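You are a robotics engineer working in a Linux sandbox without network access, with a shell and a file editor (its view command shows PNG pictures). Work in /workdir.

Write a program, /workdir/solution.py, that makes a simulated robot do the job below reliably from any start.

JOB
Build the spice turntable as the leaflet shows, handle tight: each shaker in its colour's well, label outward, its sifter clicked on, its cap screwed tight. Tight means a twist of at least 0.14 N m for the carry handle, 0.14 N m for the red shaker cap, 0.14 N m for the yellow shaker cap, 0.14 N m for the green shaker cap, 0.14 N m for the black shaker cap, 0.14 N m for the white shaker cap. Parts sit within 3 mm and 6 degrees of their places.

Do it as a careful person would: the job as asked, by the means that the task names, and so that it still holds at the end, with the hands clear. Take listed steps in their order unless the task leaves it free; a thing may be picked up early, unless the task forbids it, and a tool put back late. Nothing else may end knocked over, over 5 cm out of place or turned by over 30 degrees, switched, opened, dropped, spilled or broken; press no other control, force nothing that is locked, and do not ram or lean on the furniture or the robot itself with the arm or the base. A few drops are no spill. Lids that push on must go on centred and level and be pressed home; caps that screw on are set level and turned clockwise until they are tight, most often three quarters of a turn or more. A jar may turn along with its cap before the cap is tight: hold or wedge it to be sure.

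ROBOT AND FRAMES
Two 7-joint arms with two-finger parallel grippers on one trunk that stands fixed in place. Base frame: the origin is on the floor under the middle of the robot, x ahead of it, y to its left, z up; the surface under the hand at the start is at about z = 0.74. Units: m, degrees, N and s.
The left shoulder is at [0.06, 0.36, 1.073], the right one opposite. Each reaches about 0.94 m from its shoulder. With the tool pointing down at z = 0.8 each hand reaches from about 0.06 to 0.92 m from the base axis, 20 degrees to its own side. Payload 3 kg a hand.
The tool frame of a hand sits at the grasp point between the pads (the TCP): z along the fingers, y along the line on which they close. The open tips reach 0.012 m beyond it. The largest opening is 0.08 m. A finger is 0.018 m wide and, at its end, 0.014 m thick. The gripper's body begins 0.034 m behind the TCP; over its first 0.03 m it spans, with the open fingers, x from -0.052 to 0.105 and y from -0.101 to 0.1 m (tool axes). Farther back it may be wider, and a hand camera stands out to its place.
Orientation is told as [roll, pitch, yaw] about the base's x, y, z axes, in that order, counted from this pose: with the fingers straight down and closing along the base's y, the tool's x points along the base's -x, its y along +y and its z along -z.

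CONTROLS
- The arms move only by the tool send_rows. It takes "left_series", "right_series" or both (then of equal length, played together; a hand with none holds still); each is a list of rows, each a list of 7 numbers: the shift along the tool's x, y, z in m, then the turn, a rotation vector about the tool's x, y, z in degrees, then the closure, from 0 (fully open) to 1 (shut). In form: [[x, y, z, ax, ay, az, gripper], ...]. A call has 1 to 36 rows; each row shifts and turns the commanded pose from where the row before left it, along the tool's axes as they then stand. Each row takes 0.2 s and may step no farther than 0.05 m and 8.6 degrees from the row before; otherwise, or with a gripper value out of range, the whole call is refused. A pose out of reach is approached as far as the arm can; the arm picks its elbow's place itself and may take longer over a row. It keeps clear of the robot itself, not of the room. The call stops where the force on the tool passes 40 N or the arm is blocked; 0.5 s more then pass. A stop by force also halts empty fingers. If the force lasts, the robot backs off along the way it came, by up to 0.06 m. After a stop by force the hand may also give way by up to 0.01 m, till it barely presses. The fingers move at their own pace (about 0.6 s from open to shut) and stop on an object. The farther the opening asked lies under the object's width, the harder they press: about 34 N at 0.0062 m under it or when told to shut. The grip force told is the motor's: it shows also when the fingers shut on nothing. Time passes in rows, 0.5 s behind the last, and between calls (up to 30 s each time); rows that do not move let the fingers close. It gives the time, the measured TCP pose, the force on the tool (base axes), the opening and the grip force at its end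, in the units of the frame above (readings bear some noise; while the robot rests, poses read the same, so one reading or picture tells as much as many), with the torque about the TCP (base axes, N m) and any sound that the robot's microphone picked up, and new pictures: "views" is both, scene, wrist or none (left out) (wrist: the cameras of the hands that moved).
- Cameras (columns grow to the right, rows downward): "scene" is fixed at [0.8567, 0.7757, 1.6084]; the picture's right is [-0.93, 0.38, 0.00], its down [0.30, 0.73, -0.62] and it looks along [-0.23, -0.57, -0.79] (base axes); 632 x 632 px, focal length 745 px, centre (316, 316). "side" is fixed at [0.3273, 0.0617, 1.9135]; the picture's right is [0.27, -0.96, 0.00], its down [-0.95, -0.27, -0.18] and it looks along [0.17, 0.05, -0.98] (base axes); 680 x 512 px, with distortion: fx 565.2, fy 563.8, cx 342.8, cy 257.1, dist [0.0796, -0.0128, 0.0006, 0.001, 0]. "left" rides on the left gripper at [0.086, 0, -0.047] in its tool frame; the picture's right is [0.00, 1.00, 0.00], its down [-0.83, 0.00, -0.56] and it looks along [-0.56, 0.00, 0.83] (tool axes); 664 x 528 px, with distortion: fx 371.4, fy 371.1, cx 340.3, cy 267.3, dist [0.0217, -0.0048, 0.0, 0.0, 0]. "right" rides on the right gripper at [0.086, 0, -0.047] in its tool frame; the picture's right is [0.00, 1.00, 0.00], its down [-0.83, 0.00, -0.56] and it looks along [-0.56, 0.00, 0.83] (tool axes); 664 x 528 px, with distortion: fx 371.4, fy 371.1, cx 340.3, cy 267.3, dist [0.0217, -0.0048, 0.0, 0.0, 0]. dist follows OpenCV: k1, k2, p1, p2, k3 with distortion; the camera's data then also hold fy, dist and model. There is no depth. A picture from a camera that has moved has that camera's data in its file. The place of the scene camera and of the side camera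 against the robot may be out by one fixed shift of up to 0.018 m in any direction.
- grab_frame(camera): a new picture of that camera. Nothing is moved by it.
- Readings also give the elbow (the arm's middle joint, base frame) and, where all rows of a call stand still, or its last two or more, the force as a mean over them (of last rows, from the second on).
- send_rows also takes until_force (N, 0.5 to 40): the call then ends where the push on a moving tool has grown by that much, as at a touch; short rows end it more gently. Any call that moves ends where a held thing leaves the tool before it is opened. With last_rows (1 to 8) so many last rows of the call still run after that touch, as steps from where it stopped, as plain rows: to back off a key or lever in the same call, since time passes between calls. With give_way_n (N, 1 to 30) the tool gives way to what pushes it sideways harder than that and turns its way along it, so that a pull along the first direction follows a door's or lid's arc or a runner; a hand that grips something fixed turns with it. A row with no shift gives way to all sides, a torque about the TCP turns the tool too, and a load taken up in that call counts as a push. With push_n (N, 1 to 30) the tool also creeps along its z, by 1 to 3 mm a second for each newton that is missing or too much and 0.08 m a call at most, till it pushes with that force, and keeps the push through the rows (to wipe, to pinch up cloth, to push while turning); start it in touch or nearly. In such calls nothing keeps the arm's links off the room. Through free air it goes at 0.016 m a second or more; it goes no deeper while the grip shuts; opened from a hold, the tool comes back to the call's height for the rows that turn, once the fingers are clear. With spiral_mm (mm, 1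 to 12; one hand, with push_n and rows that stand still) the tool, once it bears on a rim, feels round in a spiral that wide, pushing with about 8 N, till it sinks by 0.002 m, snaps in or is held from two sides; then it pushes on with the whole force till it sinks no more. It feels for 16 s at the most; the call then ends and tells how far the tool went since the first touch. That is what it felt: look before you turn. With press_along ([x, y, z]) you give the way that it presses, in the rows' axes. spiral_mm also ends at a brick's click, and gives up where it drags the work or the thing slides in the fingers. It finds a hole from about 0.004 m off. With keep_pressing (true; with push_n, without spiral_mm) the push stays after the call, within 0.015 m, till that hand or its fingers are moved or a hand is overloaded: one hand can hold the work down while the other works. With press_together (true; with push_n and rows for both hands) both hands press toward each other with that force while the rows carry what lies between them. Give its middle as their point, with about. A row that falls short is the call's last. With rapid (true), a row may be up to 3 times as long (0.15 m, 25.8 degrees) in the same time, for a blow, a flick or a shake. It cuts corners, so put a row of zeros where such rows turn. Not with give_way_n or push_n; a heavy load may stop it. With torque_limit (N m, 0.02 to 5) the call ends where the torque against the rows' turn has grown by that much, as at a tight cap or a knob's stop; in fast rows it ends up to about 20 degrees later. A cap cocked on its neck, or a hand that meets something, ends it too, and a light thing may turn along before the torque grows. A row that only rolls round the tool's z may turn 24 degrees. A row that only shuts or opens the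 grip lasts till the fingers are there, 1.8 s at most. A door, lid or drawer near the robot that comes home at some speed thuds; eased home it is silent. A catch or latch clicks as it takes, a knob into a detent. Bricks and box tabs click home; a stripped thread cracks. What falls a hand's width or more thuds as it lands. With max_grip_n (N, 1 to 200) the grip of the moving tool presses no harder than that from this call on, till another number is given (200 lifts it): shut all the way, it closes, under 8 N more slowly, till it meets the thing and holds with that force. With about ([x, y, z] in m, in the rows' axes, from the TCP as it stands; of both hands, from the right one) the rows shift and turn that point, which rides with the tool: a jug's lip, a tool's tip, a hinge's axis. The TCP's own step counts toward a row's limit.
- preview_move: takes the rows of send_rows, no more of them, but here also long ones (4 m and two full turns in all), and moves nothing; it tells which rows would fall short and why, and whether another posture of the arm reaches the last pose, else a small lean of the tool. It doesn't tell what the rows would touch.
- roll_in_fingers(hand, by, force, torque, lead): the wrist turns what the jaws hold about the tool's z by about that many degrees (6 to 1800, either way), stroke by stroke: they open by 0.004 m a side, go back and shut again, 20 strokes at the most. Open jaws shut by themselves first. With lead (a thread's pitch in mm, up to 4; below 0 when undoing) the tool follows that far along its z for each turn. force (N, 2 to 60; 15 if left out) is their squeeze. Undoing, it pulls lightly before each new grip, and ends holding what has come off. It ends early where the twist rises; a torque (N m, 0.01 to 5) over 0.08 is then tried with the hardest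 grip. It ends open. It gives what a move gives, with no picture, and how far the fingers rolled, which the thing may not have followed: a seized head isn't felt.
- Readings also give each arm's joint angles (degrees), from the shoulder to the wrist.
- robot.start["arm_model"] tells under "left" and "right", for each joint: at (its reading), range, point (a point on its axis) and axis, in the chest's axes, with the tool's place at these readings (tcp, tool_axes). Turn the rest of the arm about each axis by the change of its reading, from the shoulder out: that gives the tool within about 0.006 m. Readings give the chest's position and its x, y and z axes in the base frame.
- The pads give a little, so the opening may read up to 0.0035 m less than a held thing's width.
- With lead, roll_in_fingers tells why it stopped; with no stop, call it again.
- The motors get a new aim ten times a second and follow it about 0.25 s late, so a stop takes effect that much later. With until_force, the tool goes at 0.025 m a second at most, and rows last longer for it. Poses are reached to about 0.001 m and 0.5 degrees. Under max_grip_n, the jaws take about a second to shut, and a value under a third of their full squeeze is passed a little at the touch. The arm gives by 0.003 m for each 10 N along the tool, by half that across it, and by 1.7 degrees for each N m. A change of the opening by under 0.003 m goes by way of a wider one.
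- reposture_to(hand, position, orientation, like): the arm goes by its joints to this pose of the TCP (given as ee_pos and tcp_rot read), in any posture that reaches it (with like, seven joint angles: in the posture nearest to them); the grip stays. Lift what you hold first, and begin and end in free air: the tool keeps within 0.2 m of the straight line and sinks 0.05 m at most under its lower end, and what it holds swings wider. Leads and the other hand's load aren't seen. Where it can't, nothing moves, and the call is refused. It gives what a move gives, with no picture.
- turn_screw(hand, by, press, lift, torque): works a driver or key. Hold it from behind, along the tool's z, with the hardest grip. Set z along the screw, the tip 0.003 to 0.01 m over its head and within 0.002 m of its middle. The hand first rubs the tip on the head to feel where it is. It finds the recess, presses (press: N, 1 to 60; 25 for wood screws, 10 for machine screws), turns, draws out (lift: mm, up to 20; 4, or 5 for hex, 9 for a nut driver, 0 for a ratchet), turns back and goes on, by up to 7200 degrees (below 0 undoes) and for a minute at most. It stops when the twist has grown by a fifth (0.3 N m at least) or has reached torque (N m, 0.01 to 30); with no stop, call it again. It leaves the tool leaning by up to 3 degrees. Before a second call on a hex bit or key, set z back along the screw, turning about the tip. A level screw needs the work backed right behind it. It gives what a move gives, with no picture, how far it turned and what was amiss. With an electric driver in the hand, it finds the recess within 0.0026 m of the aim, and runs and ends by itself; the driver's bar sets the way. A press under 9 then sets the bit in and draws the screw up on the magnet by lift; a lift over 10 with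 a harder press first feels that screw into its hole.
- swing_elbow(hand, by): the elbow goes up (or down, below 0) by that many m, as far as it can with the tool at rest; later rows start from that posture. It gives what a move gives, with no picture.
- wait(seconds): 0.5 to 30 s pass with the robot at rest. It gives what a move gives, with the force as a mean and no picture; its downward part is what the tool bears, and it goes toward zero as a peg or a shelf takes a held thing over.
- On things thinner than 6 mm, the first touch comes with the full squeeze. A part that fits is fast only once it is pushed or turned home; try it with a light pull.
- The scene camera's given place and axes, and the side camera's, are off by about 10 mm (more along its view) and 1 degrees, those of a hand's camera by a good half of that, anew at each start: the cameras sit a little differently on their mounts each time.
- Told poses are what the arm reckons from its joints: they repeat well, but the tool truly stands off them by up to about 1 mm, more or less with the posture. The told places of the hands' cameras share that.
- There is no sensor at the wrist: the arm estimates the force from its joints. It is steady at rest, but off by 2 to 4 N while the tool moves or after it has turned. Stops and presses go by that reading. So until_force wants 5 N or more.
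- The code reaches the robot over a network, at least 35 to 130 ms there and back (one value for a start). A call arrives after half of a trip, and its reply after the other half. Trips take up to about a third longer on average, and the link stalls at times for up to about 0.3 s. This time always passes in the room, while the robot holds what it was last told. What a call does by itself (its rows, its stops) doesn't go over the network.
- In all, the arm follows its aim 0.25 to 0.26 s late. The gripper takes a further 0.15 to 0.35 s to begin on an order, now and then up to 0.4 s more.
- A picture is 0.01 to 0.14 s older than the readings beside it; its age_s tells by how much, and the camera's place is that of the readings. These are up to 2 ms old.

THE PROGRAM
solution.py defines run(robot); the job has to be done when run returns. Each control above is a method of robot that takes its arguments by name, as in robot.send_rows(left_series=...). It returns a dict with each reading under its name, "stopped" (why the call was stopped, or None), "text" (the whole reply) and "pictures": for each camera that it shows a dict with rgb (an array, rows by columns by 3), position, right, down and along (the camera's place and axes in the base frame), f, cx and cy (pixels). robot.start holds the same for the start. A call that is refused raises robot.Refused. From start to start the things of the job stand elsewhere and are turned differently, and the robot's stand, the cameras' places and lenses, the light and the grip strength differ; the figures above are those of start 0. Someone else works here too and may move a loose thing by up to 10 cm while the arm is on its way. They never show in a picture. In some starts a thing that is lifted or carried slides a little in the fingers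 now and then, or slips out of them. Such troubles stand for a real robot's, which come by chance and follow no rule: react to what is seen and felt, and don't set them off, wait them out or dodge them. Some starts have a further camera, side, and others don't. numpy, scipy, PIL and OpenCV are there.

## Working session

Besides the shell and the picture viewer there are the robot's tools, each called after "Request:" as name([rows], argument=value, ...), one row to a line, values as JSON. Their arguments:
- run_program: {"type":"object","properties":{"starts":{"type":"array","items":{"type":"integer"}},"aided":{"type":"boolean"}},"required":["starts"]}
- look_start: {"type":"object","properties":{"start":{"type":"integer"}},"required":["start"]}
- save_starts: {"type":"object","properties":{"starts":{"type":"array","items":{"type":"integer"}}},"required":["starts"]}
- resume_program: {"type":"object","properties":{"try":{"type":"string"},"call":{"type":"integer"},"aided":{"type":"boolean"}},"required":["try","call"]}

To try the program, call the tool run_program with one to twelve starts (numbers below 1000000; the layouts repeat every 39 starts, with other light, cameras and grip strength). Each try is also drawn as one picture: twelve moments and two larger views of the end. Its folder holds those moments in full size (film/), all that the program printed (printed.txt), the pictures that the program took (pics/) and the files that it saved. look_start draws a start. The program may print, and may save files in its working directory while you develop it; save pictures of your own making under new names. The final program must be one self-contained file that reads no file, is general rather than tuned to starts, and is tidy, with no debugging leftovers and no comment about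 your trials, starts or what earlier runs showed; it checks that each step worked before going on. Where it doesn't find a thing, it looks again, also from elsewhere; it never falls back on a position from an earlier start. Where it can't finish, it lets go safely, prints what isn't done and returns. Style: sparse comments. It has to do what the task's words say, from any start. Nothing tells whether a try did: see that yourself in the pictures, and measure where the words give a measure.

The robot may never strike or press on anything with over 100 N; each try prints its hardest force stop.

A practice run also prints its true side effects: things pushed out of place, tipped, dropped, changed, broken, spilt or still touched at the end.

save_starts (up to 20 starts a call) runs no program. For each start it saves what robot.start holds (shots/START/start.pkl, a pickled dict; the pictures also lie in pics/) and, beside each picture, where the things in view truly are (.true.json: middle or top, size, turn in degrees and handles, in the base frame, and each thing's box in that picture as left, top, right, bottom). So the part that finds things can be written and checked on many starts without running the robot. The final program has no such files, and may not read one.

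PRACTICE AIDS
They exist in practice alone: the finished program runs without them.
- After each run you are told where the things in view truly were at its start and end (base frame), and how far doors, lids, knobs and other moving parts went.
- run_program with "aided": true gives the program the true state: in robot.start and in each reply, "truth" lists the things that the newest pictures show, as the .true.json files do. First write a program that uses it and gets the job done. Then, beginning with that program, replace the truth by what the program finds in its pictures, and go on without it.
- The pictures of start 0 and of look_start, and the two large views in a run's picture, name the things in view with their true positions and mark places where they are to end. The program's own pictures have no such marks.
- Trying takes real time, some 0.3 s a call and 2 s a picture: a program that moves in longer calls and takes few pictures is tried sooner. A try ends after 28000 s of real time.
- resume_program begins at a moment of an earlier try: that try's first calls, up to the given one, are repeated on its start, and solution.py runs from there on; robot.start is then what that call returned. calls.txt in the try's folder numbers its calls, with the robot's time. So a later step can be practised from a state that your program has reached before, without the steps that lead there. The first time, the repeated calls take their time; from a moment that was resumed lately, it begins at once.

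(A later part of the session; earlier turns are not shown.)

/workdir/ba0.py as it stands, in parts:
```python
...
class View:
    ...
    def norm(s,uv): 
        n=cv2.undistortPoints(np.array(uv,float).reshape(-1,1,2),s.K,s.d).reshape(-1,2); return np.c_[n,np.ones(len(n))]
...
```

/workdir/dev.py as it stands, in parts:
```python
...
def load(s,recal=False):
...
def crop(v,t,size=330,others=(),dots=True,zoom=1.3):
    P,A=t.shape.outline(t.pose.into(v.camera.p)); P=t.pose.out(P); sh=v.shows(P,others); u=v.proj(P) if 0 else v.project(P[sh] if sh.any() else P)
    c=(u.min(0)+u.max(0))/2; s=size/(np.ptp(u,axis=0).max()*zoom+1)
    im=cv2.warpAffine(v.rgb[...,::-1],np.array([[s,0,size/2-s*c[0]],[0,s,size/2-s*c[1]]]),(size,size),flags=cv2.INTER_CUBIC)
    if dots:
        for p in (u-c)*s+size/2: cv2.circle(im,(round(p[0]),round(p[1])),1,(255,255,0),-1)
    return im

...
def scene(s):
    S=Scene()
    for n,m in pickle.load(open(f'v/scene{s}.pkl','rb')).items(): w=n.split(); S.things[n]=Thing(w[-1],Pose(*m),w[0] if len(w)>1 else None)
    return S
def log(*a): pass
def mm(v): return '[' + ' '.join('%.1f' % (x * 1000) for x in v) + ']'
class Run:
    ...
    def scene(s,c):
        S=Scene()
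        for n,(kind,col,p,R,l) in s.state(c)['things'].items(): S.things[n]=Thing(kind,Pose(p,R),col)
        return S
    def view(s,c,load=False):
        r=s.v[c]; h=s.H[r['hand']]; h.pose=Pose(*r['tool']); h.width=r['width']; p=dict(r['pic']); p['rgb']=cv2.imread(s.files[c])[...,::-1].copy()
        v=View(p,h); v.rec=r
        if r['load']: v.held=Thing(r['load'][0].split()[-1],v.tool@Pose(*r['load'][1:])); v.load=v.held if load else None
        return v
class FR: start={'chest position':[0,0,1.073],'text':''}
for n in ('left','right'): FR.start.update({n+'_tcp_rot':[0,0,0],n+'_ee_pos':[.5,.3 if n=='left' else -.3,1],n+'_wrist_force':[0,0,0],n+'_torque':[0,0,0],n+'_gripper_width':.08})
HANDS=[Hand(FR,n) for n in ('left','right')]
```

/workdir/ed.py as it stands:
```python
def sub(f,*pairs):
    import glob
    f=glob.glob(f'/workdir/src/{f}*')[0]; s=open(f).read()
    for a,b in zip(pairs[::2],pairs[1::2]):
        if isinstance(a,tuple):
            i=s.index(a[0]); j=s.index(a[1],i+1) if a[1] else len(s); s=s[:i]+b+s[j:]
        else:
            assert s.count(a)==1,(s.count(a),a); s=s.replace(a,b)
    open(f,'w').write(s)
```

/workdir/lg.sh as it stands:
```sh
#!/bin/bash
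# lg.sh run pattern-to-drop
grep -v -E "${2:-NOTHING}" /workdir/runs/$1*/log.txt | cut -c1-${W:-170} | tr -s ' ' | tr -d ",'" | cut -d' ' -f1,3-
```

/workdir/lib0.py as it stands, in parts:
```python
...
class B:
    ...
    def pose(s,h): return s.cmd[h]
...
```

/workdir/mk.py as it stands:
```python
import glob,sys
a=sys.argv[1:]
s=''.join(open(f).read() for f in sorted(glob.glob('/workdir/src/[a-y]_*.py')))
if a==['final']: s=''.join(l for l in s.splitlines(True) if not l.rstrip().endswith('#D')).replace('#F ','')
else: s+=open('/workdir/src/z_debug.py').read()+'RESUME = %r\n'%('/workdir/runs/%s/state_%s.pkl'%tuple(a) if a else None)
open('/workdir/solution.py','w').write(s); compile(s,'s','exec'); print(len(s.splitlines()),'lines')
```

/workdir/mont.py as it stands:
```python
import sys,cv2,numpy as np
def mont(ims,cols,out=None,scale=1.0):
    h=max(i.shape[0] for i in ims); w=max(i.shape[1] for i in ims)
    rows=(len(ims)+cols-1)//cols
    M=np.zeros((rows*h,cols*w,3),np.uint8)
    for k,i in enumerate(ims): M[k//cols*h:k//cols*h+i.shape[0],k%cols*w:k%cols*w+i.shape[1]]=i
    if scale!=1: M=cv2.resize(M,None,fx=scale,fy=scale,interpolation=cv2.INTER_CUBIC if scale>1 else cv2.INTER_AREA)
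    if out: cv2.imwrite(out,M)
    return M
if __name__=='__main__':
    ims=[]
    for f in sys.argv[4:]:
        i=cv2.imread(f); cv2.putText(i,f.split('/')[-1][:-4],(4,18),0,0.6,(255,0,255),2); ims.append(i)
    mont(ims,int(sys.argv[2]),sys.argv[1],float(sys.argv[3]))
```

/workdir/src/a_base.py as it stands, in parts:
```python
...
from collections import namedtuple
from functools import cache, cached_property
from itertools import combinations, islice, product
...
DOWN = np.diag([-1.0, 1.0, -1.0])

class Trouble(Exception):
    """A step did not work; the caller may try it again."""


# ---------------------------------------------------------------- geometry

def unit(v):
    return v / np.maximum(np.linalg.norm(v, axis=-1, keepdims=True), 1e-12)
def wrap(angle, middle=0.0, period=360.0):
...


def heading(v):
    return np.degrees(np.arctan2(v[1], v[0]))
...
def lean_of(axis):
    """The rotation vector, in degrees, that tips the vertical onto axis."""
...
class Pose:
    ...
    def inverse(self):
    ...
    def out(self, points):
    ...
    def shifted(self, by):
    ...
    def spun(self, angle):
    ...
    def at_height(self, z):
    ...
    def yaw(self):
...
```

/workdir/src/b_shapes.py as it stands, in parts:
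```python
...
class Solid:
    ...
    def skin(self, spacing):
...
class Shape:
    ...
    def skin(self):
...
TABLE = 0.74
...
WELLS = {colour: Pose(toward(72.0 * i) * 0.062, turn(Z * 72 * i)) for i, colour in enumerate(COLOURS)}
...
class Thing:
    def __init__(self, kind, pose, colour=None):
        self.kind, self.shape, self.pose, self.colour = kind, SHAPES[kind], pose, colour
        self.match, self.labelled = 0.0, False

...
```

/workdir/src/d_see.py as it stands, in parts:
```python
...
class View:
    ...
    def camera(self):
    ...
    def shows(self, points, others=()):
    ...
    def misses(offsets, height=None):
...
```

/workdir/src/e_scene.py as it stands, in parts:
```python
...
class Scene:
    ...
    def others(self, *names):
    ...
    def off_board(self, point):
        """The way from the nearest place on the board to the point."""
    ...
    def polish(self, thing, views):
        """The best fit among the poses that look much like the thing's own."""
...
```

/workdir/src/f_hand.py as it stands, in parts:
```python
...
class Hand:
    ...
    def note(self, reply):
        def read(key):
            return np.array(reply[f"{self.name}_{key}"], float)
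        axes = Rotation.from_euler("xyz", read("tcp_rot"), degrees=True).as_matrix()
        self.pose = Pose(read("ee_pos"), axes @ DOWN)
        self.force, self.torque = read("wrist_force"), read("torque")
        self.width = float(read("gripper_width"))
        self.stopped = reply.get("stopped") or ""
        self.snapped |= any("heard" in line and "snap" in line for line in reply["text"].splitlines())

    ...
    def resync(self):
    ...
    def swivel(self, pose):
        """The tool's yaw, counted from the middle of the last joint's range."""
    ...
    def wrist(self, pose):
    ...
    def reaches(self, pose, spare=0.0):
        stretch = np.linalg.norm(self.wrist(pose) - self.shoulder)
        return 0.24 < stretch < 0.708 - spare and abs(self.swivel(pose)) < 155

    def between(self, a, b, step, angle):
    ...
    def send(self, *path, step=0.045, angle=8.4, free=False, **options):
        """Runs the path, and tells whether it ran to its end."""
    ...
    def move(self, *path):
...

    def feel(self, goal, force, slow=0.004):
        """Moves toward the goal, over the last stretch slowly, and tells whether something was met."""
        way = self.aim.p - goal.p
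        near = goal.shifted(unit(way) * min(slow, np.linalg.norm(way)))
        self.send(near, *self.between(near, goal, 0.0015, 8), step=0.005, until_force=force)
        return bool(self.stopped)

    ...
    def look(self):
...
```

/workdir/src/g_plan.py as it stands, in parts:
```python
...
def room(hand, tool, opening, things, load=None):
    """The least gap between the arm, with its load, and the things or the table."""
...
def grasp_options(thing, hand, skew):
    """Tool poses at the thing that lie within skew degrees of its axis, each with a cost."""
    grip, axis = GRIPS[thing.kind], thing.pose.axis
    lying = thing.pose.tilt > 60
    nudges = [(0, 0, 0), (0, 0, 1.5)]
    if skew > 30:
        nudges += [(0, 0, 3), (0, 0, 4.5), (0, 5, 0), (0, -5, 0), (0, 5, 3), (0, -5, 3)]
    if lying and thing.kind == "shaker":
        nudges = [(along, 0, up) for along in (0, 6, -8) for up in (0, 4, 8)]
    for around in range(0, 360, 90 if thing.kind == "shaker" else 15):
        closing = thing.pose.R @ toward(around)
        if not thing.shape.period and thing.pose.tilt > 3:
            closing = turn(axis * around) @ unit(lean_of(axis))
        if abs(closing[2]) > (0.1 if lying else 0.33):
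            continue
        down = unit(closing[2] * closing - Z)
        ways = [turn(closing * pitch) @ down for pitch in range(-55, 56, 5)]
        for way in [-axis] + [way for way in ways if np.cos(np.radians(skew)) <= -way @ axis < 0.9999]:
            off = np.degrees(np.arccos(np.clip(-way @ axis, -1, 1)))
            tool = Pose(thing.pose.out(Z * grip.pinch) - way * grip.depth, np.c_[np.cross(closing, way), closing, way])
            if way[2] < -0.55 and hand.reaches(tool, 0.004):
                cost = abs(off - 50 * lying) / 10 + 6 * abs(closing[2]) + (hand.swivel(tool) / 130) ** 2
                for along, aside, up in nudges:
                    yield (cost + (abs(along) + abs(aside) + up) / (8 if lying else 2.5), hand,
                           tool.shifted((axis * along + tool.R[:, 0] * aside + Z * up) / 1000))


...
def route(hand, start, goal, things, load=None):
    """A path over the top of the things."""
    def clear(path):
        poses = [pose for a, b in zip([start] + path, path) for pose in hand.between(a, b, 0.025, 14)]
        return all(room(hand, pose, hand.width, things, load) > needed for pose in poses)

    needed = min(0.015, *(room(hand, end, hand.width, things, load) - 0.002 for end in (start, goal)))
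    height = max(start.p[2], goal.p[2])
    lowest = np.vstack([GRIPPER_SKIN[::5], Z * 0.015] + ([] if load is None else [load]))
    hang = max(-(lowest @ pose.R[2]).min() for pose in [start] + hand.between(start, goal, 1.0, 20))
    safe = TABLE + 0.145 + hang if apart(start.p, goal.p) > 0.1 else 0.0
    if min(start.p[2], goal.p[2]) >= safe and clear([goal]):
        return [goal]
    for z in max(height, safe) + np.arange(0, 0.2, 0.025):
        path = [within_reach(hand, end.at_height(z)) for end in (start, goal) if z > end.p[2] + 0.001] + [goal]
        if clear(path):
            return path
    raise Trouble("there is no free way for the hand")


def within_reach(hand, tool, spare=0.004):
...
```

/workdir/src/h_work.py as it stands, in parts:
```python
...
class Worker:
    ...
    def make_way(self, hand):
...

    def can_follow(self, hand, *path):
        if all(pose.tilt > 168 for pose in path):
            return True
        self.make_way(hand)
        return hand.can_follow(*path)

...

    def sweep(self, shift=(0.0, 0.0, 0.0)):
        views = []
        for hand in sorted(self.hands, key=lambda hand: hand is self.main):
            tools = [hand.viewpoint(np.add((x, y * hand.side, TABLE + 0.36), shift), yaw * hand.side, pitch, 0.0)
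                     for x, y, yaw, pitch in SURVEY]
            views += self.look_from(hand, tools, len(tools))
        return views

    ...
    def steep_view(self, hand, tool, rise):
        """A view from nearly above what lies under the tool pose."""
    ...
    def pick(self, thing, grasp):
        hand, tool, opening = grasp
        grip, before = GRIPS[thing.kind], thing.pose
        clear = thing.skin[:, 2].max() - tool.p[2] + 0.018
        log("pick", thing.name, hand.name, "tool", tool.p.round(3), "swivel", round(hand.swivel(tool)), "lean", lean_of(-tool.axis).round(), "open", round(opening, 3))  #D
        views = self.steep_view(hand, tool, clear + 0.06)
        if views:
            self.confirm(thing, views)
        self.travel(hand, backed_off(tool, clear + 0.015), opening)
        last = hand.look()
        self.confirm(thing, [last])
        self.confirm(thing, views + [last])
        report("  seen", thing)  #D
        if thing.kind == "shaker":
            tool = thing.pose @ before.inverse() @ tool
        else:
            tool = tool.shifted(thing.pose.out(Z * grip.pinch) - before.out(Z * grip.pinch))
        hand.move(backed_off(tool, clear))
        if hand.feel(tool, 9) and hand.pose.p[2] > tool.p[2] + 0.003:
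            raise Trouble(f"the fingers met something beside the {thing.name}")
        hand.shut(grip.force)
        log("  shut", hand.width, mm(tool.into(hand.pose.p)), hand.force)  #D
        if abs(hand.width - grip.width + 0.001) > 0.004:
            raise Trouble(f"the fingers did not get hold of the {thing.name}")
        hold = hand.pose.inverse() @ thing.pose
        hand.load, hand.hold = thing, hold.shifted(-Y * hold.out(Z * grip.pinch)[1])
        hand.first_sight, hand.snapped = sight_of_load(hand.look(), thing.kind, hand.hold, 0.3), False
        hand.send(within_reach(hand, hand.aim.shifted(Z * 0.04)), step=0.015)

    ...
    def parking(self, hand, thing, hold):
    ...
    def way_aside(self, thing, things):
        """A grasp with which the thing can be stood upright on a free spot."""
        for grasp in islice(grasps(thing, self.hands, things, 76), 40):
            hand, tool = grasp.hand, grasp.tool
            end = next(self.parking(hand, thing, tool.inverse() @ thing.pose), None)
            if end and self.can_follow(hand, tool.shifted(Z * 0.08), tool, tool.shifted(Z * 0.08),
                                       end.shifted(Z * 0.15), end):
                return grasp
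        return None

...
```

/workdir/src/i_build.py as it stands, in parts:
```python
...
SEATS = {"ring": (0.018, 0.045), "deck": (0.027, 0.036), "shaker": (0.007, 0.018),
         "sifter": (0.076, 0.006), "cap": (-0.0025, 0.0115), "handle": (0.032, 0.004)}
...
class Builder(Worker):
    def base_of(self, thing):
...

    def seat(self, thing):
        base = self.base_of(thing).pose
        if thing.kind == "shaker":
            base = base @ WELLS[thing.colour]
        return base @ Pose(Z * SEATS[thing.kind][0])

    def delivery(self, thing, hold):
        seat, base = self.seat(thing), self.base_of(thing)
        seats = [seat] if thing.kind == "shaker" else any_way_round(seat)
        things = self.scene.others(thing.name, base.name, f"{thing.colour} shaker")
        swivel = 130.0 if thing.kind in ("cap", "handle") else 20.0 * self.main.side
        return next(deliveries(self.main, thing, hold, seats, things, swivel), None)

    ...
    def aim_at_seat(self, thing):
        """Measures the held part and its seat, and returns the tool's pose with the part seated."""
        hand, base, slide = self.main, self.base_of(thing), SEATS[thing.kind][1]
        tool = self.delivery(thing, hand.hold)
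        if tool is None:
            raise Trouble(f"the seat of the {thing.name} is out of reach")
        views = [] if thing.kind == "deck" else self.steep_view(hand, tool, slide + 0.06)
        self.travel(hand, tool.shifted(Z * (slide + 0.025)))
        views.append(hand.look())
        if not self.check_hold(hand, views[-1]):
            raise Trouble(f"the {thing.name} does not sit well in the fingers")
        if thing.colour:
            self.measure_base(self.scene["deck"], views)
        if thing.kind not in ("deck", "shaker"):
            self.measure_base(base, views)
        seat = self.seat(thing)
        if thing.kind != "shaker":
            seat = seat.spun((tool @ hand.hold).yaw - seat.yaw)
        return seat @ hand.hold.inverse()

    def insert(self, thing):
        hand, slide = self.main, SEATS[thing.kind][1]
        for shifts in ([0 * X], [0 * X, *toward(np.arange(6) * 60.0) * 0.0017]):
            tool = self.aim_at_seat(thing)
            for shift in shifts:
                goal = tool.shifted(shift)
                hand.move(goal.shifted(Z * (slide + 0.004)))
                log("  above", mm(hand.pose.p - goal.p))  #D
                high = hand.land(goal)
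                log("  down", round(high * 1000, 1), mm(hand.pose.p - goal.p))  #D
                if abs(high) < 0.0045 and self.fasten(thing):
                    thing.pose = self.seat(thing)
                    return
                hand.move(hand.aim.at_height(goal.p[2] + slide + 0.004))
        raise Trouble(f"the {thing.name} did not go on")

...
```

```bash
cd /workdir && cat > t1.py <<'EOF'
from ed import sub
sub('f_','''        self.force, self.torque = read("wrist_force"), read("torque")
''','''        self.force, self.torque, self.joints = read("wrist_force"), read("torque"), read("joint angles")
''',
'''        return 0.24 < stretch < 0.708 - spare and abs(self.swivel(pose)) < 155
''','''        return 0.25 < stretch < 0.708 - spare and abs(self.swivel(pose)) < 155 and pose.p[1] * self.side > -0.3
''',
'''    def feel(self''','''    def reposture(self, pose):
        """Goes to the pose by the joints, to end with the elbow up."""
        swing = heading(self.wrist(pose) - self.shoulder)
        like = np.array([-swing * self.side, 0, 0, 120, 0, 60, self.swivel(pose) * self.side - 45])
        angles = Rotation.from_matrix(pose.R @ DOWN).as_euler("xyz", degrees=True)
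        self.note(self.robot.reposture_to(hand=self.name, position=pose.p.tolist(), orientation=angles.tolist(),
                                          like=like.tolist()))
        self.resync()

    def feel(self''')
sub('b_','self.match, self.labelled = 0.0, False','self.match, self.labelled, self.misses = 0.0, False, []')
sub('g_','''(hand.swivel(tool) / 130) ** 2
                for along''','''(hand.swivel(tool) / 130) ** 2
                cost += 3 * sum(abs(closing @ missed) > 0.9 for missed in thing.misses)
                for along''')
sub('h_',('    def can_follow','    def sweep'),'''    def obstacles(self, hand):
        things = [thing for thing in self.scene.others() if thing is not hand.load]
        return things, hand.hold.out(hand.load.shape.skin) if hand.load else None

    def untwist(self, hand):
        """Brings the elbow back up once it has wandered."""
        if abs(hand.joints[2]) > 40:
            log("  untwist", hand.name, hand.joints.round())  #D
            high = within_reach(hand, hand.aim.at_height(max(hand.aim.p[2], TABLE + 0.3)), 0.05)
            hand.send(*route(hand, hand.aim, high, *self.obstacles(hand)))
            with suppress(self.robot.Refused):
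                hand.reposture(hand.aim)
            log("   now", hand.joints.round())  #D

    def can_follow(self, hand, *path):
        if path[-1] is not hand.rest:
            self.make_way(hand)
        self.untwist(hand)
        return hand.can_follow(*path)

    def travel(self, hand, goal, opening=None):
        self.untwist(hand)
        path = route(hand, hand.aim, goal, *self.obstacles(hand))
        if not self.can_follow(hand, *path):
            raise OutOfReach(f"the {hand.name} hand cannot get there")
        if opening is not None and abs(opening - hand.opening) > 0.001:
            path.insert(max(len(path) - 1, 1), opening)
        hand.move(*path)

    def look_from(self, hand, tools, count):
        """Views from the first of the tool poses that the hand can take."""
        views = []
        for tool in tools:
            if len(views) < count and hand.reaches(tool, 0.004) and room(hand, tool, hand.width, *self.obstacles(hand)) > 0.01:
                with suppress(OutOfReach):
                    self.travel(hand, tool)
                    views.append(hand.look())
        return views

''',
'''        views = self.steep_view(hand, tool, clear + 0.06)
''','''        thing.misses.append(tool.R[:, 1])
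        views = self.steep_view(hand, tool, clear + 0.06)
''',
'''        hold = hand.pose.inverse() @ thing.pose
''','''        thing.misses.pop()
        hold = hand.pose.inverse() @ thing.pose
''',
('            end = next(self.parking','        return None'),'''            way = tool.shifted(Z * 0.1), tool, tool.shifted(Z * 0.1)
            ends = list(islice(self.parking(hand, thing, tool.inverse() @ thing.pose), 5))
            if ends and self.can_follow(hand, *way) and any(
                    hand.can_follow(*way, end.shifted(Z * 0.15), end) for end in ends):
                return grasp
''')
sub('a_','''class Trouble(Exception):
    """A step did not work; the caller may try it again."""
''','''class Trouble(Exception):
    """A step did not work; the caller may try it again."""


class OutOfReach(Trouble):
    """A move was not begun, since the arm could not finish it."""
''','from functools','from contextlib import suppress\nfrom functools')
sub('g_','raise Trouble("there is no free way','raise OutOfReach("there is no free way')
sub('i_','''                    thing.pose = self.seat(thing)
''','''                    thing.pose = self.seat(thing, (tool @ hand.hold).yaw)
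''',('    def seat(self','    def delivery'),'''    def seat(self, thing, yaw=0.0):
        """Where the part belongs; only a shaker's seat sets its yaw."""
        seat = self.base_of(thing).pose @ Pose(Z * SEATS[thing.kind][0])
        return seat @ WELLS[thing.colour] if thing.kind == "shaker" else seat.spun(yaw - seat.yaw)

''',('''        seat = self.seat(thing)
        if thing.kind != "shaker":''','    def insert'),'''        return self.seat(thing, (tool @ hand.hold).yaw) @ hand.hold.inverse()

''')
EOF
python3 t1.py; cat > t2.py <<'EOF'
from dev import *
r=Run('025_start0'); S=r.scene(51); V=[r.view(c) for c in sorted(r.v) if c<=51]
t=S['green shaker']; T=r.v[51]['truth']['green shaker'] if 51 in r.v else None; print(T, t.pose.yaw, S.off_board(t.middle))
vs=[v for v in V if v.shows(t.skin[::9]+Z*.001,S.others(t.name)).mean()>.7]
vs.sort(key=lambda v:np.linalg.norm(v.camera.p-t.middle))
mont([crop(v,t,260,zoom=1.8) for v in vs[:8]],4,'v/o.png'); print(len(vs))
EOF
python3 t2.py
```

```text
Traceback (most recent call last):
  File "/workdir/t2.py", line 1, in <module>
    from dev import *
  File "/workdir/dev.py", line 61, in <module>
    HANDS=[Hand(FR,n) for n in ('left','right')]
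           ~~~~^^^^^^
  File "<string>", line 687, in __init__
  File "<string>", line 698, in note
  File "<string>", line 695, in read
KeyError: 'left_joint angles'
```

```bash
cd /workdir && sed -i "s/n+'_gripper_width':.08/n+'_gripper_width':.08,n+'_joint angles':[0]*7/" dev.py && sed -i "s/T=r.v\[51\]\['truth'\]\['green shaker'\] if 51 in r.v else None/T=V[-1].rec['truth']['green shaker']/" t2.py && python3 t2.py
```

```text
{'name': 'dill shaker', 'centre': [0.455, -0.239, 0.785], 'size': [0.042, 0.042, 0.082], 'yaw': -54.0, 'tilt': 17, 'foot_top_z': [0.74, 0.83]} 34.69974436293763 [-0.0471  0.      0.002 ]
3
```

View /workdir/v/o.png

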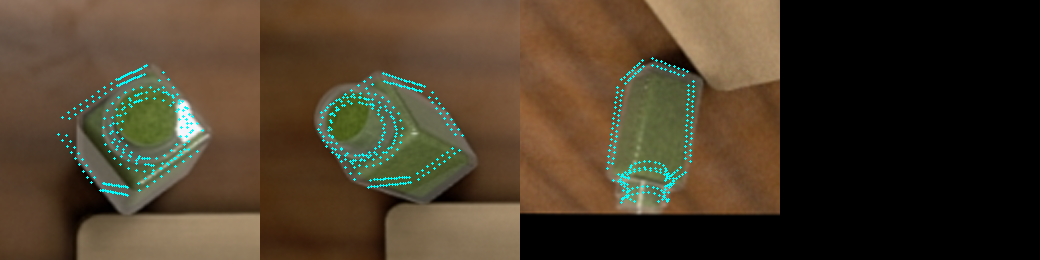

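```bash
cd /workdir && cat > t1.py <<'EOF'
from ed import sub
sub('e_','shape.radius + 0.01\n','shape.radius + 0.008 + shape.height / 4\n',
'''                for way, lean in product(ways,''','''                if kind == "shaker":
                    ways = [0] + [wrap(pose.yaw - heading(away), middle, 90) for middle in (-45, 45)]
                for way, lean in product(ways,''')
EOF
python3 t1.py; cat > t2.py <<'EOF'
from dev import *
r=Run('025_start0'); S=r.scene(51); V=[r.view(c) for c in sorted(r.v) if c<=51]
t=S['green shaker']; T=V[-1].rec['truth']['green shaker']
for i in range(2): t=S.polish(t,V); print(mm(t.middle-T['centre']),t.pose.tilt,lean_of(t.pose.axis),t.pose.yaw,t.match)
EOF
python3 t2.py; python3 mk.py; nproc; free -g | head -2
```

```text
[-3.0 -2.8 0.3] 14.189110533805312 [  8.3642 -11.4617   0.    ] 37.821387381507314 0.43678081565297533
[-0.4 -0.2 0.8] 18.644492533517973 [ 11.3136 -14.8196   0.    ] 36.260978174831166 0.5436198118778849
1648 lines
2
               total        used        free      shared  buff/cache   available
Mem:               3           0           3           0           0           3
```

Request:
run_program(starts=[0,2,8,14,3,5], aided=true)

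```text
start 0: the program ran to its end; ended at 1324 s after 1136 calls; force stops 0; side effects: none; picture: runs/029_start0/film.png
truly, at the start (base frame, m): turntable foot middle [0.69, 0.12, 0.784], turned -90.0 degrees; bearing ring middle [0.706, 0.27, 0.756], turned 61.0 degrees; turntable deck middle [0.668, 0.475, 0.766], turned -122.0 degrees; chili shaker middle [0.46, 0.032, 0.781], turned 119.0 degrees; mustard shaker middle [0.744, -0.063, 0.793], turned -4.0 degrees; dill shaker middle [0.455, -0.239, 0.785], turned -54.0 degrees; pepper shaker middle [0.594, 0.286, 0.793], turned -28.0 degrees; garlic shaker middle [0.462, 0.207, 0.781], turned 112.0 degrees; red sifter middle [0.406, 0.095, 0.744], turned 83.0 degrees; red shaker cap middle [0.563, 0.051, 0.762], turned -168.0 degrees; yellow sifter middle [0.335, -0.006, 0.744], turned -1.0 degrees; yellow shaker cap middle [0.625, -0.275, 0.757], turned -149.0 degrees; green sifter middle [0.665, -0.013, 0.756], turned -28.0 degrees; green shaker cap middle [0.769, -0.293, 0.75], turned 42.0 degrees; black sifter middle [0.693, -0.224, 0.756], turned -90.0 degrees; black shaker cap middle [0.602, -0.179, 0.762], turned -23.0 degrees
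truly, at the end (base frame, m): turntable foot middle [0.691, 0.12, 0.784], turned -90.0 degrees; bearing ring middle [0.692, 0.12, 0.774], turned 56.0 degrees; turntable deck middle [0.691, 0.121, 0.793], turned -177.0 degrees; chili shaker middle [0.688, 0.183, 0.827], turned -178.0 degrees; mustard shaker middle [0.631, 0.136, 0.827], turned -107.0 degrees; dill shaker middle [0.658, 0.068, 0.827], turned -35.0 degrees; pepper shaker middle [0.731, 0.073, 0.827], turned 38.0 degrees; garlic shaker middle [0.749, 0.143, 0.827], turned 109.0 degrees; red sifter middle [0.688, 0.183, 0.867], turned 84.0 degrees; red shaker cap middle [0.688, 0.183, 0.864], turned 73.0 degrees; yellow sifter middle [0.631, 0.136, 0.867], turned 16.0 degrees; yellow shaker cap middle [0.631, 0.136, 0.864], turned 138.0 degrees; green sifter middle [0.658, 0.068, 0.867], turned -29.0 degrees; green shaker cap middle [0.658, 0.068, 0.864], turned 3.0 degrees; black sifter middle [0.731, 0.073, 0.867], turned -74.0 degrees; black shaker cap middle [0.731, 0.073, 0.864], turned -66.0 degrees
The turntable is built.
sim 1324.0 real 2526 cpu 89 calls 1136

start 2: the program ran to its end; ended at 1219 s after 1276 calls; force stops 0; side effects: none; picture: runs/029_start2/film.png
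truly, at the start (base frame, m): turntable foot middle [0.658, 0.157, 0.784], turned -179.0 degrees; bearing ring middle [0.74, 0.305, 0.756], turned -90.0 degrees; turntable deck middle [0.705, 0.534, 0.766], turned 30.0 degrees; chili shaker middle [0.42, 0.137, 0.761], turned -52.0 degrees; mustard shaker middle [0.517, 0.37, 0.793], turned 25.0 degrees; dill shaker middle [0.417, 0.055, 0.761], turned -69.0 degrees; pepper shaker middle [0.679, 0.029, 0.793], turned -107.0 degrees; garlic shaker middle [0.501, -0.238, 0.781], turned -79.0 degrees; red sifter middle [0.834, -0.131, 0.744], turned 128.0 degrees; red shaker cap middle [0.459, -0.104, 0.75], turned 45.0 degrees; yellow sifter middle [0.348, 0.15, 0.744], turned 65.0 degrees; yellow shaker cap middle [0.717, -0.246, 0.75], turned 178.0 degrees; green sifter middle [0.548, -0.095, 0.756], turned 34.0 degrees; green shaker cap middle [0.662, -0.172, 0.762], turned 10.0 degrees; black sifter middle [0.613, 0.01, 0.756], turned -24.0 degrees; black shaker cap middle [0.642, -0.094, 0.762], turned 163.0 degrees
truly, at the end (base frame, m): turntable foot middle [0.658, 0.157, 0.784], turned -179.0 degrees; bearing ring middle [0.659, 0.157, 0.774], turned -89.0 degrees; turntable deck middle [0.659, 0.157, 0.793], turned 15.0 degrees; chili shaker middle [0.675, 0.097, 0.827], turned 15.0 degrees; mustard shaker middle [0.721, 0.154, 0.827], turned 87.0 degrees; dill shaker middle [0.681, 0.215, 0.827], turned 160.0 degrees; pepper shaker middle [0.611, 0.196, 0.827], turned -129.0 degrees; garlic shaker middle [0.607, 0.123, 0.827], turned -57.0 degrees; red sifter middle [0.834, -0.131, 0.744], turned 128.0 degrees; red shaker cap middle [0.459, -0.104, 0.75], turned 45.0 degrees; yellow sifter middle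 [0.348, 0.15, 0.744], turned 65.0 degrees; yellow shaker cap middle [0.717, -0.246, 0.75], turned 178.0 degrees; green sifter middle [0.548, -0.095, 0.756], turned 34.0 degrees; green shaker cap middle [0.662, -0.172, 0.762], turned 9.0 degrees; black sifter middle [0.611, 0.196, 0.867], turned -114.0 degrees; black shaker cap middle [0.642, -0.094, 0.762], turned 163.0 degrees
Stopped: the green sifter is not to be seen
Not fitted: red sifter, yellow sifter, green sifter, red cap, yellow cap, green cap, black cap, white cap, handle
sim 1218.7 real 1596 cpu 185 calls 1276

start 8: the program ran to its end; ended at 310 s after 324 calls; force stops 0; side effects: none; picture: runs/029_start8/film.png
truly, at the start (base frame, m): turntable foot middle [0.69, 0.22, 0.784], turned -90.0 degrees; bearing ring middle [0.74, 0.355, 0.756], turned -90.0 degrees; turntable deck middle [0.65, 0.527, 0.766], turned 173.0 degrees; chili shaker middle [0.421, 0.367, 0.761], turned -2.0 degrees; mustard shaker middle [0.55, 0.237, 0.793], turned 88.0 degrees; dill shaker middle [0.506, 0.044, 0.793], turned -123.0 degrees; pepper shaker middle [0.602, 0.355, 0.793], turned 119.0 degrees; garlic shaker middle [0.566, -0.198, 0.781], turned 30.0 degrees; red sifter middle [0.43, 0.122, 0.744], turned -78.0 degrees; red shaker cap middle [0.605, 0.063, 0.762], turned 91.0 degrees; yellow sifter middle [0.729, 0.063, 0.756], turned -3.0 degrees; yellow shaker cap middle [0.607, -0.112, 0.762], turned -99.0 degrees; green sifter middle [0.858, -0.071, 0.744], turned -45.0 degrees; green shaker cap middle [0.545, -0.068, 0.762], turned -163.0 degrees; black sifter middle [0.601, -0.029, 0.756], turned 89.0 degrees; black shaker cap middle [0.479, -0.146, 0.757], turned -79.0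 degrees
truly, at the end (base frame, m): turntable foot middle [0.651, 0.175, 0.784], turned -89.0 degrees; bearing ring middle [0.652, 0.174, 0.775], turned -91.0 degrees; turntable deck middle [0.651, 0.175, 0.794], turned 151.0 degrees; chili shaker middle [0.421, 0.367, 0.761], turned -2.0 degrees; mustard shaker middle [0.607, 0.221, 0.826], turned -137.0 degrees; dill shaker middle [0.594, 0.149, 0.826], turned -66.0 degrees; pepper shaker middle [0.602, 0.355, 0.793], turned 119.0 degrees; garlic shaker middle [0.566, -0.198, 0.781], turned 30.0 degrees; red sifter middle [0.43, 0.122, 0.744], turned -78.0 degrees; red shaker cap middle [0.692, -0.014, 0.762], turned 121.0 degrees; yellow sifter middle [0.39, -0.02, 0.744], turned -18.0 degrees; yellow shaker cap middle [0.607, -0.112, 0.762], turned -99.0 degrees; green sifter middle [0.858, -0.071, 0.744], turned -45.0 degrees; green shaker cap middle [0.545, -0.068, 0.762], turned -163.0 degrees; black sifter middle [0.601, -0.029, 0.756], turned 89.0 degrees; black shaker cap middle [0.479, -0.146, 0.757], turned -79.0 degrees
Stopped: the left hand cannot get there
Not fitted: red shaker, black shaker, white shaker, red sifter, yellow sifter, green sifter, black sifter, white sifter, red cap, yellow cap, green cap, black cap, white cap, handle
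sim 310.1 real 615 cpu 85 calls 324

start 14: the program ran to its end; ended at 1454 s after 1263 calls; force stops 0; side effects: none; picture: runs/029_start14/film.png
truly, at the start (base frame, m): turntable foot middle [0.79, 0.12, 0.784], turned -90.0 degrees; bearing ring middle [0.853, 0.251, 0.756], turned -74.0 degrees; turntable deck middle [0.817, 0.484, 0.766], turned 55.0 degrees; chili shaker middle [0.563, -0.037, 0.781], turned -64.0 degrees; mustard shaker middle [0.519, 0.038, 0.761], turned 84.0 degrees; dill shaker middle [0.639, -0.049, 0.793], turned -52.0 degrees; pepper shaker middle [0.628, 0.214, 0.793], turned -57.0 degrees; garlic shaker middle [0.774, -0.14, 0.793], turned -105.0 degrees; red sifter middle [0.792, -0.333, 0.744], turned -98.0 degrees; red shaker cap middle [0.701, -0.148, 0.762], turned -38.0 degrees; yellow sifter middle [0.747, -0.063, 0.756], turned -87.0 degrees; yellow shaker cap middle [0.608, -0.152, 0.762], turned 32.0 degrees; green sifter middle [0.901, -0.325, 0.744], turned -64.0 degrees; green shaker cap middle [0.632, 0.104, 0.762], turned 46.0 degrees; black sifter middle [0.593, -0.225, 0.756], turned -31.0 degrees; black shaker cap middle [0.884, -0.145, 0.762], turned 28.0 degrees
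truly, at the end (base frame, m): turntable foot middle [0.792, 0.118, 0.784], turned -90.0 degrees; bearing ring middle [0.793, 0.118, 0.774], turned -81.0 degrees; turntable deck middle [0.793, 0.118, 0.793], turned -120.0 degrees; chili shaker middle [0.739, 0.149, 0.827], turned -121.0 degrees; mustard shaker middle [0.747, 0.076, 0.827], turned -49.0 degrees; dill shaker middle [0.819, 0.062, 0.827], turned 24.0 degrees; pepper shaker middle [0.855, 0.125, 0.827], turned 96.0 degrees; garlic shaker middle [0.806, 0.178, 0.827], turned 167.0 degrees; red sifter middle [0.739, 0.149, 0.867], turned 56.0 degrees; red shaker cap middle [0.739, 0.149, 0.864], turned -144.0 degrees; yellow sifter middle [0.747, 0.076, 0.867], turned 66.0 degrees; yellow shaker cap middle [0.747, 0.076, 0.864], turned -5.0 degrees; green sifter middle [0.819, 0.062, 0.867], turned -29.0 degrees; green shaker cap middle [0.819, 0.062, 0.864], turned 173.0 degrees; black sifter middle [0.855, 0.125, 0.867], turned -136.0 degrees; black shaker cap middle [0.855, 0.125, 0.864], turned 103.0 degrees
The turntable is built.
sim 1454.0 real 2791 cpu 96 calls 1263

start 3: the program ran to its end; ended at 1285 s after 1206 calls; force stops 0; side effects: none; picture: runs/029_start3/film.png
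truly, at the start (base frame, m): turntable foot middle [0.69, 0.22, 0.784], turned -90.0 degrees; bearing ring middle [0.74, 0.355, 0.756], turned -90.0 degrees; turntable deck middle [0.685, 0.498, 0.766], turned -90.0 degrees; chili shaker middle [0.417, 0.41, 0.761], turned -120.0 degrees; mustard shaker middle [0.545, 0.15, 0.793], turned -148.0 degrees; dill shaker middle [0.659, -0.216, 0.781], turned -175.0 degrees; pepper shaker middle [0.444, 0.292, 0.781], turned -25.0 degrees; garlic shaker middle [0.651, -0.057, 0.793], turned 119.0 degrees; red sifter middle [0.883, -0.157, 0.744], turned 151.0 degrees; red shaker cap middle [0.782, -0.037, 0.762], turned -55.0 degrees; yellow sifter middle [0.509, 0.259, 0.756], turned -171.0 degrees; yellow shaker cap middle [0.754, -0.181, 0.75], turned 179.0 degrees; green sifter middle [0.624, 0.031, 0.756], turned -59.0 degrees; green shaker cap middle [0.614, 0.111, 0.762], turned 92.0 degrees; black sifter middle [0.428, 0.07, 0.744], turned -64.0 degrees; black shaker cap middle [0.519, -0.174, 0.757], turned -13.0 degrees
truly, at the end (base frame, m): turntable foot middle [0.69, 0.22, 0.784], turned -91.0 degrees; bearing ring middle [0.69, 0.22, 0.774], turned -82.0 degrees; turntable deck middle [0.69, 0.221, 0.793], turned -149.0 degrees; chili shaker middle [0.657, 0.274, 0.827], turned -150.0 degrees; mustard shaker middle [0.63, 0.206, 0.827], turned -78.0 degrees; dill shaker middle [0.685, 0.159, 0.827], turned -6.0 degrees; pepper shaker middle [0.747, 0.197, 0.827], turned 66.0 degrees; garlic shaker middle [0.731, 0.268, 0.827], turned 138.0 degrees; red sifter middle [0.657, 0.274, 0.867], turned 90.0 degrees; red shaker cap middle [0.657, 0.274, 0.864], turned -130.0 degrees; yellow sifter middle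 [0.63, 0.206, 0.867], turned 159.0 degrees; yellow shaker cap middle [0.63, 0.206, 0.864], turned 117.0 degrees; green sifter middle [0.685, 0.159, 0.867], turned -73.0 degrees; green shaker cap middle [0.685, 0.159, 0.864], turned 27.0 degrees; black sifter middle [0.747, 0.197, 0.867], turned -49.0 degrees; black shaker cap middle [0.747, 0.197, 0.864], turned -42.0 degrees
The turntable is built.
sim 1284.7 real 2541 cpu 102 calls 1206

start 5: the program ran to its end; ended at 1165 s after 981 calls; force stops 0; side effects: none; picture: runs/029_start5/film.png
truly, at the start (base frame, m): turntable foot middle [0.69, 0.12, 0.784], turned -90.0 degrees; bearing ring middle [0.472, 0.243, 0.752], turned -85.0 degrees; turntable deck middle [0.659, 0.398, 0.766], turned -113.0 degrees; chili shaker middle [0.45, -0.172, 0.781], turned -74.0 degrees; mustard shaker middle [0.491, 0.335, 0.793], turned 110.0 degrees; dill shaker middle [0.414, -0.089, 0.761], turned -169.0 degrees; pepper shaker middle [0.412, 0.001, 0.761], turned 18.0 degrees; garlic shaker middle [0.574, -0.132, 0.793], turned 21.0 degrees; red sifter middle [0.804, -0.236, 0.751], turned -33.0 degrees; red shaker cap middle [0.667, -0.157, 0.762], turned -63.0 degrees; yellow sifter middle [0.759, -0.009, 0.756], turned -68.0 degrees; yellow shaker cap middle [0.555, -0.307, 0.75], turned -111.0 degrees; green sifter middle [0.646, -0.232, 0.756], turned -172.0 degrees; green shaker cap middle [0.766, -0.313, 0.75], turned -25.0 degrees; black sifter middle [0.51, -0.147, 0.756], turned -107.0 degrees; black shaker cap middle [0.703, -0.073, 0.762], turned 90.0 degrees
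truly, at the end (base frame, m): turntable foot middle [0.69, 0.121, 0.784], turned -90.0 degrees; turntable deck middle [0.69, 0.121, 0.793], turned -169.0 degrees; chili shaker middle [0.678, 0.182, 0.827], turned -171.0 degrees; mustard shaker middle [0.628, 0.129, 0.827], turned -98.0 degrees; dill shaker middle [0.664, 0.064, 0.827], turned -26.0 degrees; pepper shaker middle [0.729, 0.084, 0.832], turned 47.0 degrees; garlic shaker middle [0.744, 0.151, 0.827], turned 117.0 degrees; red sifter middle [0.678, 0.182, 0.867], turned 53.0 degrees; red shaker cap middle [0.678, 0.182, 0.864], turned -130.0 degrees; yellow sifter middle [0.628, 0.129, 0.867], turned -15.0 degrees; yellow shaker cap middle [0.628, 0.129, 0.864], turned -162.0 degrees; green sifter middle [0.664, 0.064, 0.867], turned -162.0 degrees; green shaker cap middle [0.664, 0.064, 0.864], turned -66.0 degrees; black sifter middle [0.721, 0.091, 0.87], turned -113.0 degrees; black shaker cap middle [0.722, 0.09, 0.868], turned -4.0 degrees; white sifter middle [0.744, 0.151, 0.867], turned -59.0 degrees
Stopped: the fingers met something beside the black cap
Not fitted: black cap, handle
sim 1164.9 real 2066 cpu 94 calls 981
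```

```bash
cd /workdir; for s in 0 14 3; do echo == $s; ./lg.sh 029_start$s | grep -E "TROUBLE|SLID|HEARD|stop|spin|spun|review|untwist|now" | cut -c1-130 | head -24; done
```

```text
== 0
98 review [green sifter]
98 TROUBLE the green sifter was not where it should be
146 stop right [3.5 -1.0 1.1] [-0.4 -0.5 -0. ] [-1.5 -3.5 4.2]
242 stop right [0.8 1.0 3.0] [-0.2 0.1 0.1] [-0.4 0. 3.1]
453 TROUBLE the fingers met something beside the white sifter
497 SLID [-1.6 0.1 4.3] [-0. 0.2 0. ] 0.88
834 untwist left [ 19. -48. -48. 151. -35. 70. 16.]
836 now [-44. -33. 10. 153. 6. 60. -19.]
839 stop left [-0.8 -2.0 -2.4] [0.1 0.1 0.1] [-0.3 -1.5 -0.3]
== 14
244 spin 130 green shaker 90
247 untwist left [ -19. 42. 44. 88. -32. 62. -139.]
249 now [ 14. 28. 2. 83. -1. 69. -156.]
255 spun [-4.8 -0.1 1.6] [-0.25 -0.5 -0.12]
265 untwist left [ 83. 18. -43. 138. -121. 16. -24.]
267 now [ -3. -18. 40. 149. -62. 12. -90.]
276 untwist left [ -10. 36. 46. 133. -127. 44. -46.]
278 now [-17. -11. 50. 141. -63. 13. -92.]
279 untwist left [-17. -11. 50. 141. -63. 13. -92.]
281 now [-14. -10. 47. 141. -64. 13. -91.]
281 untwist left [-14. -10. 47. 141. -64. 13. -91.]
283 now [-14. -10. 47. 141. -64. 13. -91.]
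290 untwist left [ 120. -46. -126. 138. -3. -19. -54.]
292 now [ 9. 0. -9. 132. 77. 21. -98.]
344 stop left [3.7 -1.9 0.7] [ 0.1 -0.1 -0.2] [-7.6 0. 1.6]
348 stop right [-0.6 2.4 2.3] [-0. 0.2 -0. ] [-0.6 -0.3 -1. ]
377 TROUBLE the fingers met something beside the yellow sifter
387 TROUBLE the fingers met something beside the yellow sifter
415 stop left [1.8 -2.3 -1.2] [ 0.1 -0. -0.2] [-3.7 -0.9 1. ]
515 spin -130 green shaker 90
524 spun [ 2.9 1.7 -0.6] [-0.17 0.44 0.28]
558 stop left [-0.4 -3.2 2.2] [0.2 0.1 0.1] [ 2.6 1.6 -0.3]
559 untwist left [ 30. 63. 41. 70. -42. 62. -30.]
561 now [ 55. 33. 2. 76. -1. 71. -48.]
== 3
125 review [ring]
125 TROUBLE the ring was not where it should be
195 untwist left [ 82. -11. -84. 164. 44. -1. -77.]
197 now [-30. -36. 22. 160. 38. 44. -64.]
223 untwist left [-55. -15. 49. 161. 6. 30. 92.]
225 now [-38. -33. 28. 153. 8. 58. 87.]
265 untwist left [ -24. 26. 47. 118. -26. 47. -175.]
267 now [ 11. 9. 10. 112. -2. 59. -191.]
326 untwist left [ 13. -44. -43. 151. -31. 68. 12.]
328 now [-42. -33. 8. 153. 5. 60. -18.]
333 untwist left [ 13. 47. 40. 85. -42. 61. 96.]
335 now [ 53. 32. -12. 80. -1. 67. 73.]
356 SLID [0.8 -0.6 -0.8] [ 0.3 3. -2.5] 0.65
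412 untwist right [ 73. 52. -48. 104. 17. 47. -82.]
414 now [ 37. 19. -6. 98. -24. 72. -65.]
484 SLID [-1.3 0.4 0.4] [-0. -0.6 -0. ] 0.72
547 stop right [0.4 2.2 3.4] [-0.3 0. -0.1] [-1.7 -0.3 -1.3]
682 untwist left [ 16. 66. 42. 60. -42. 68. -20.]
684 now [ 38. 33. 1. 76. -1. 71. -35.]
867 SLID [-0.8 0.9 -0.4] [0. 1.2 0.1] 0.82
917 untwist left [ -24. 45. 51. 94. -39. 61. -170.]
919 now [ -0. 26. 22. 90. -10. 67. -186.]
```

```bash
cd /workdir && ./lg.sh 029_start8 "checkpoint|above|press|seen|shut|found|label" | cut -c1-140 | awk '$1>60' | head -60
```

```text
78 foot top 0.7709603279967344 [-0.29 -0.4 0.46 0.69 -0.31 0.45 -0.8 -1.56 -0.02 -1.73 0.04 -0.35 -0.44]
78 mount [-3.0 -5.0 5.1] [ 0.56 -0.29 0.46] 24
78 mount [-5.7 -12.8 0.2] [-1.26 -0.27 -0.39] 24
84 confirm foot [0.2 -0.0 0.0] 0.08 2
96 review [foot]
96 TROUBLE the foot was not where it should be
100 pick red cap right tool [0.605 0.062 0.766] swivel -37 lean [-0. -0. 0.] open 0.058
103 confirm red cap [-1.6 0.1 -0.0] 0.27 1
117 review [red cap]
117 TROUBLE the red cap was not where it should be
119 pick yellow sifter left tool [0.729 0.063 0.765] swivel -6 lean [ 0. -0. 0.] open 0.05
122 confirm yellow sifter [-0.2 -0.0 -0.0] 0.94 1
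125 confirm yellow sifter [0.0 0.1 -0.0] 0.93 1
125 confirm yellow sifter [-0.0 -0.1 -0.0] 0.93 2
131 hold yellow sifter [-0.1 -0.3 0.0] [-0.4 -0.1 -0.6] [-0. -0.1 -0. ] 0.88 0.84 true-exp ([0.3 -0.3 -1.2] 0)
132 set down yellow sifter [ 0.39 -0.02 0.753] swivel 4 lean [0. 0. 0.]
137 landed 0.2
143 pick yellow shaker right tool [0.55 0.237 0.808] swivel -7 lean [-0. 0. 0.] open 0.058
146 confirm yellow shaker [-1.6 -3.5 -0.0] 0.44 1
149 confirm yellow shaker [-0.4 -0.6 0.0] 0.44 1
149 confirm yellow shaker [0.1 0.1 0.0] 0.42 2
155 hold yellow shaker [0.6 -0.2 -0.0] [0.3 -0.2 -0.0] [ 0. 0.2 -0. ] 0.38 0.38 true-exp ([-4.4 0.1 -0.2] 0)
156 set down yellow shaker [ 0.349 -0.141 0.796] swivel -7 lean [ 0. -0. 0.]
161 landed -0.3
165 pick red cap right tool [0.605 0.063 0.766] swivel -38 lean [ 0. -0. 0.] open 0.058
168 confirm red cap [-5.2 -2.4 -0.0] 0.79 1
171 confirm red cap [-0.9 -0.1 -0.0] 0.78 1
171 confirm red cap [0.5 0.1 -0.0] 0.71 2
177 hold red cap [0.0 -0.0 0.1] [0.1 0.5 0.0] [ 0. -0. 0.] 0.21 0.27 true-exp ([-5.6 -0.1 -1.4] 0)
178 set down red cap [ 0.69 -0.021 0.768] swivel 2 lean [ 0. -0. 0.]
183 landed -1.2
193 confirm foot [0.1 0.2 -0.1] 0.61 2
194 pick ring left tool [0.74 0.355 0.765] swivel 1 lean [-0. -0. 0.] open 0.072
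197 confirm ring [0.3 0.1 0.0] 0.87 1
200 confirm ring [-0.1 0.0 0.0] 0.89 1
200 confirm ring [0.0 -0.0 -0.0] 0.88 2
211 hold ring [-0.0 -0.1 -0.1] [-0.0 0.0 0.1] [ 0. 0. -0.] 0.85 0.85 true-exp ([0.1 0.4 -0.5] 0)
211 base foot [0.1 -0.1 -0.0] -0.1 0.72 2
211 true foot [0.651 0.174 0.782] tilt 0 match 0.61 err [0.5 -0.7 -2.1] tilt 0 dyaw 0
215 down 1.7 [0.5 -0.2 1.8]
218 follow [0.3 -0.3 1.2] ring [0.652 0.174 0.774] tilt 0 match 0.92 err [-0.2 -0.0 0.1] tilt 0 dyaw -0
224 confirm foot [-0.3 0.2 -0.0] 0.7 2
225 pick deck left tool [0.65 0.527 0.774] swivel 8 lean [ 0. -0. 0.] open 0.038
228 confirm deck [0.5 -0.1 0.3] 0.82 1
231 confirm deck [-0.2 0.5 0.1] 0.78 1
231 confirm deck [0.0 -0.2 0.0] 0.76 2
239 hold deck [-0.1 -0.1 -0.2] [-0.2 -0.1 -0.1] [0. 0. 0.] 0.85 0.84 true-exp ([-0.2 -0.0 0.0] 0)
243 down 1.7 [-0.3 0.4 1.6]
246 follow [-0.4 0.2 1.6] deck [0.651 0.175 0.793] tilt 0 match 0.81 err [-0.3 -0.3 -0.1] tilt 0 dyaw 0
252 base deck [-0.1 0.3 0.3] 0.1 0.68 2
252 true deck [0.651 0.175 0.792] tilt 0 match 0.76 err [0.1 -0.2 -1.4] tilt 0 dyaw 0
253 pick yellow shaker left tool [ 0.349 -0.14 0.796] swivel 0 lean [0. 0. 0.] open 0.058
256 confirm yellow shaker [1.8 3.5 0.0] 0.63 1
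259 confirm yellow shaker [-0.0 0.3 -0.0] 0.67 1
259 confirm yellow shaker [-0.0 -0.3 -0.0] 0.63 2
270 hold yellow shaker [0.0 -0.2 -0.2] [0.2 0.7 -0.3] [-0. 0.1 0.4] 0.75 0.64 true-exp ([0.9 0.0 0.3] 0)
270 base deck [-0.1 0.4 0.5] -0.1 0.69 2
270 true deck [0.651 0.175 0.792] tilt 0 match 0.76 err [-0.0 0.2 -0.8] tilt 0 dyaw 0
274 down -0.2 [0.4 -0.5 0.3]
277 follow [-0.1 -0.3 0.4] yellow shaker [0.609 0.221 0.827] tilt 0 match 0.57 err [0.4 -0.0 -0.4] tilt 0 dyaw 0
```

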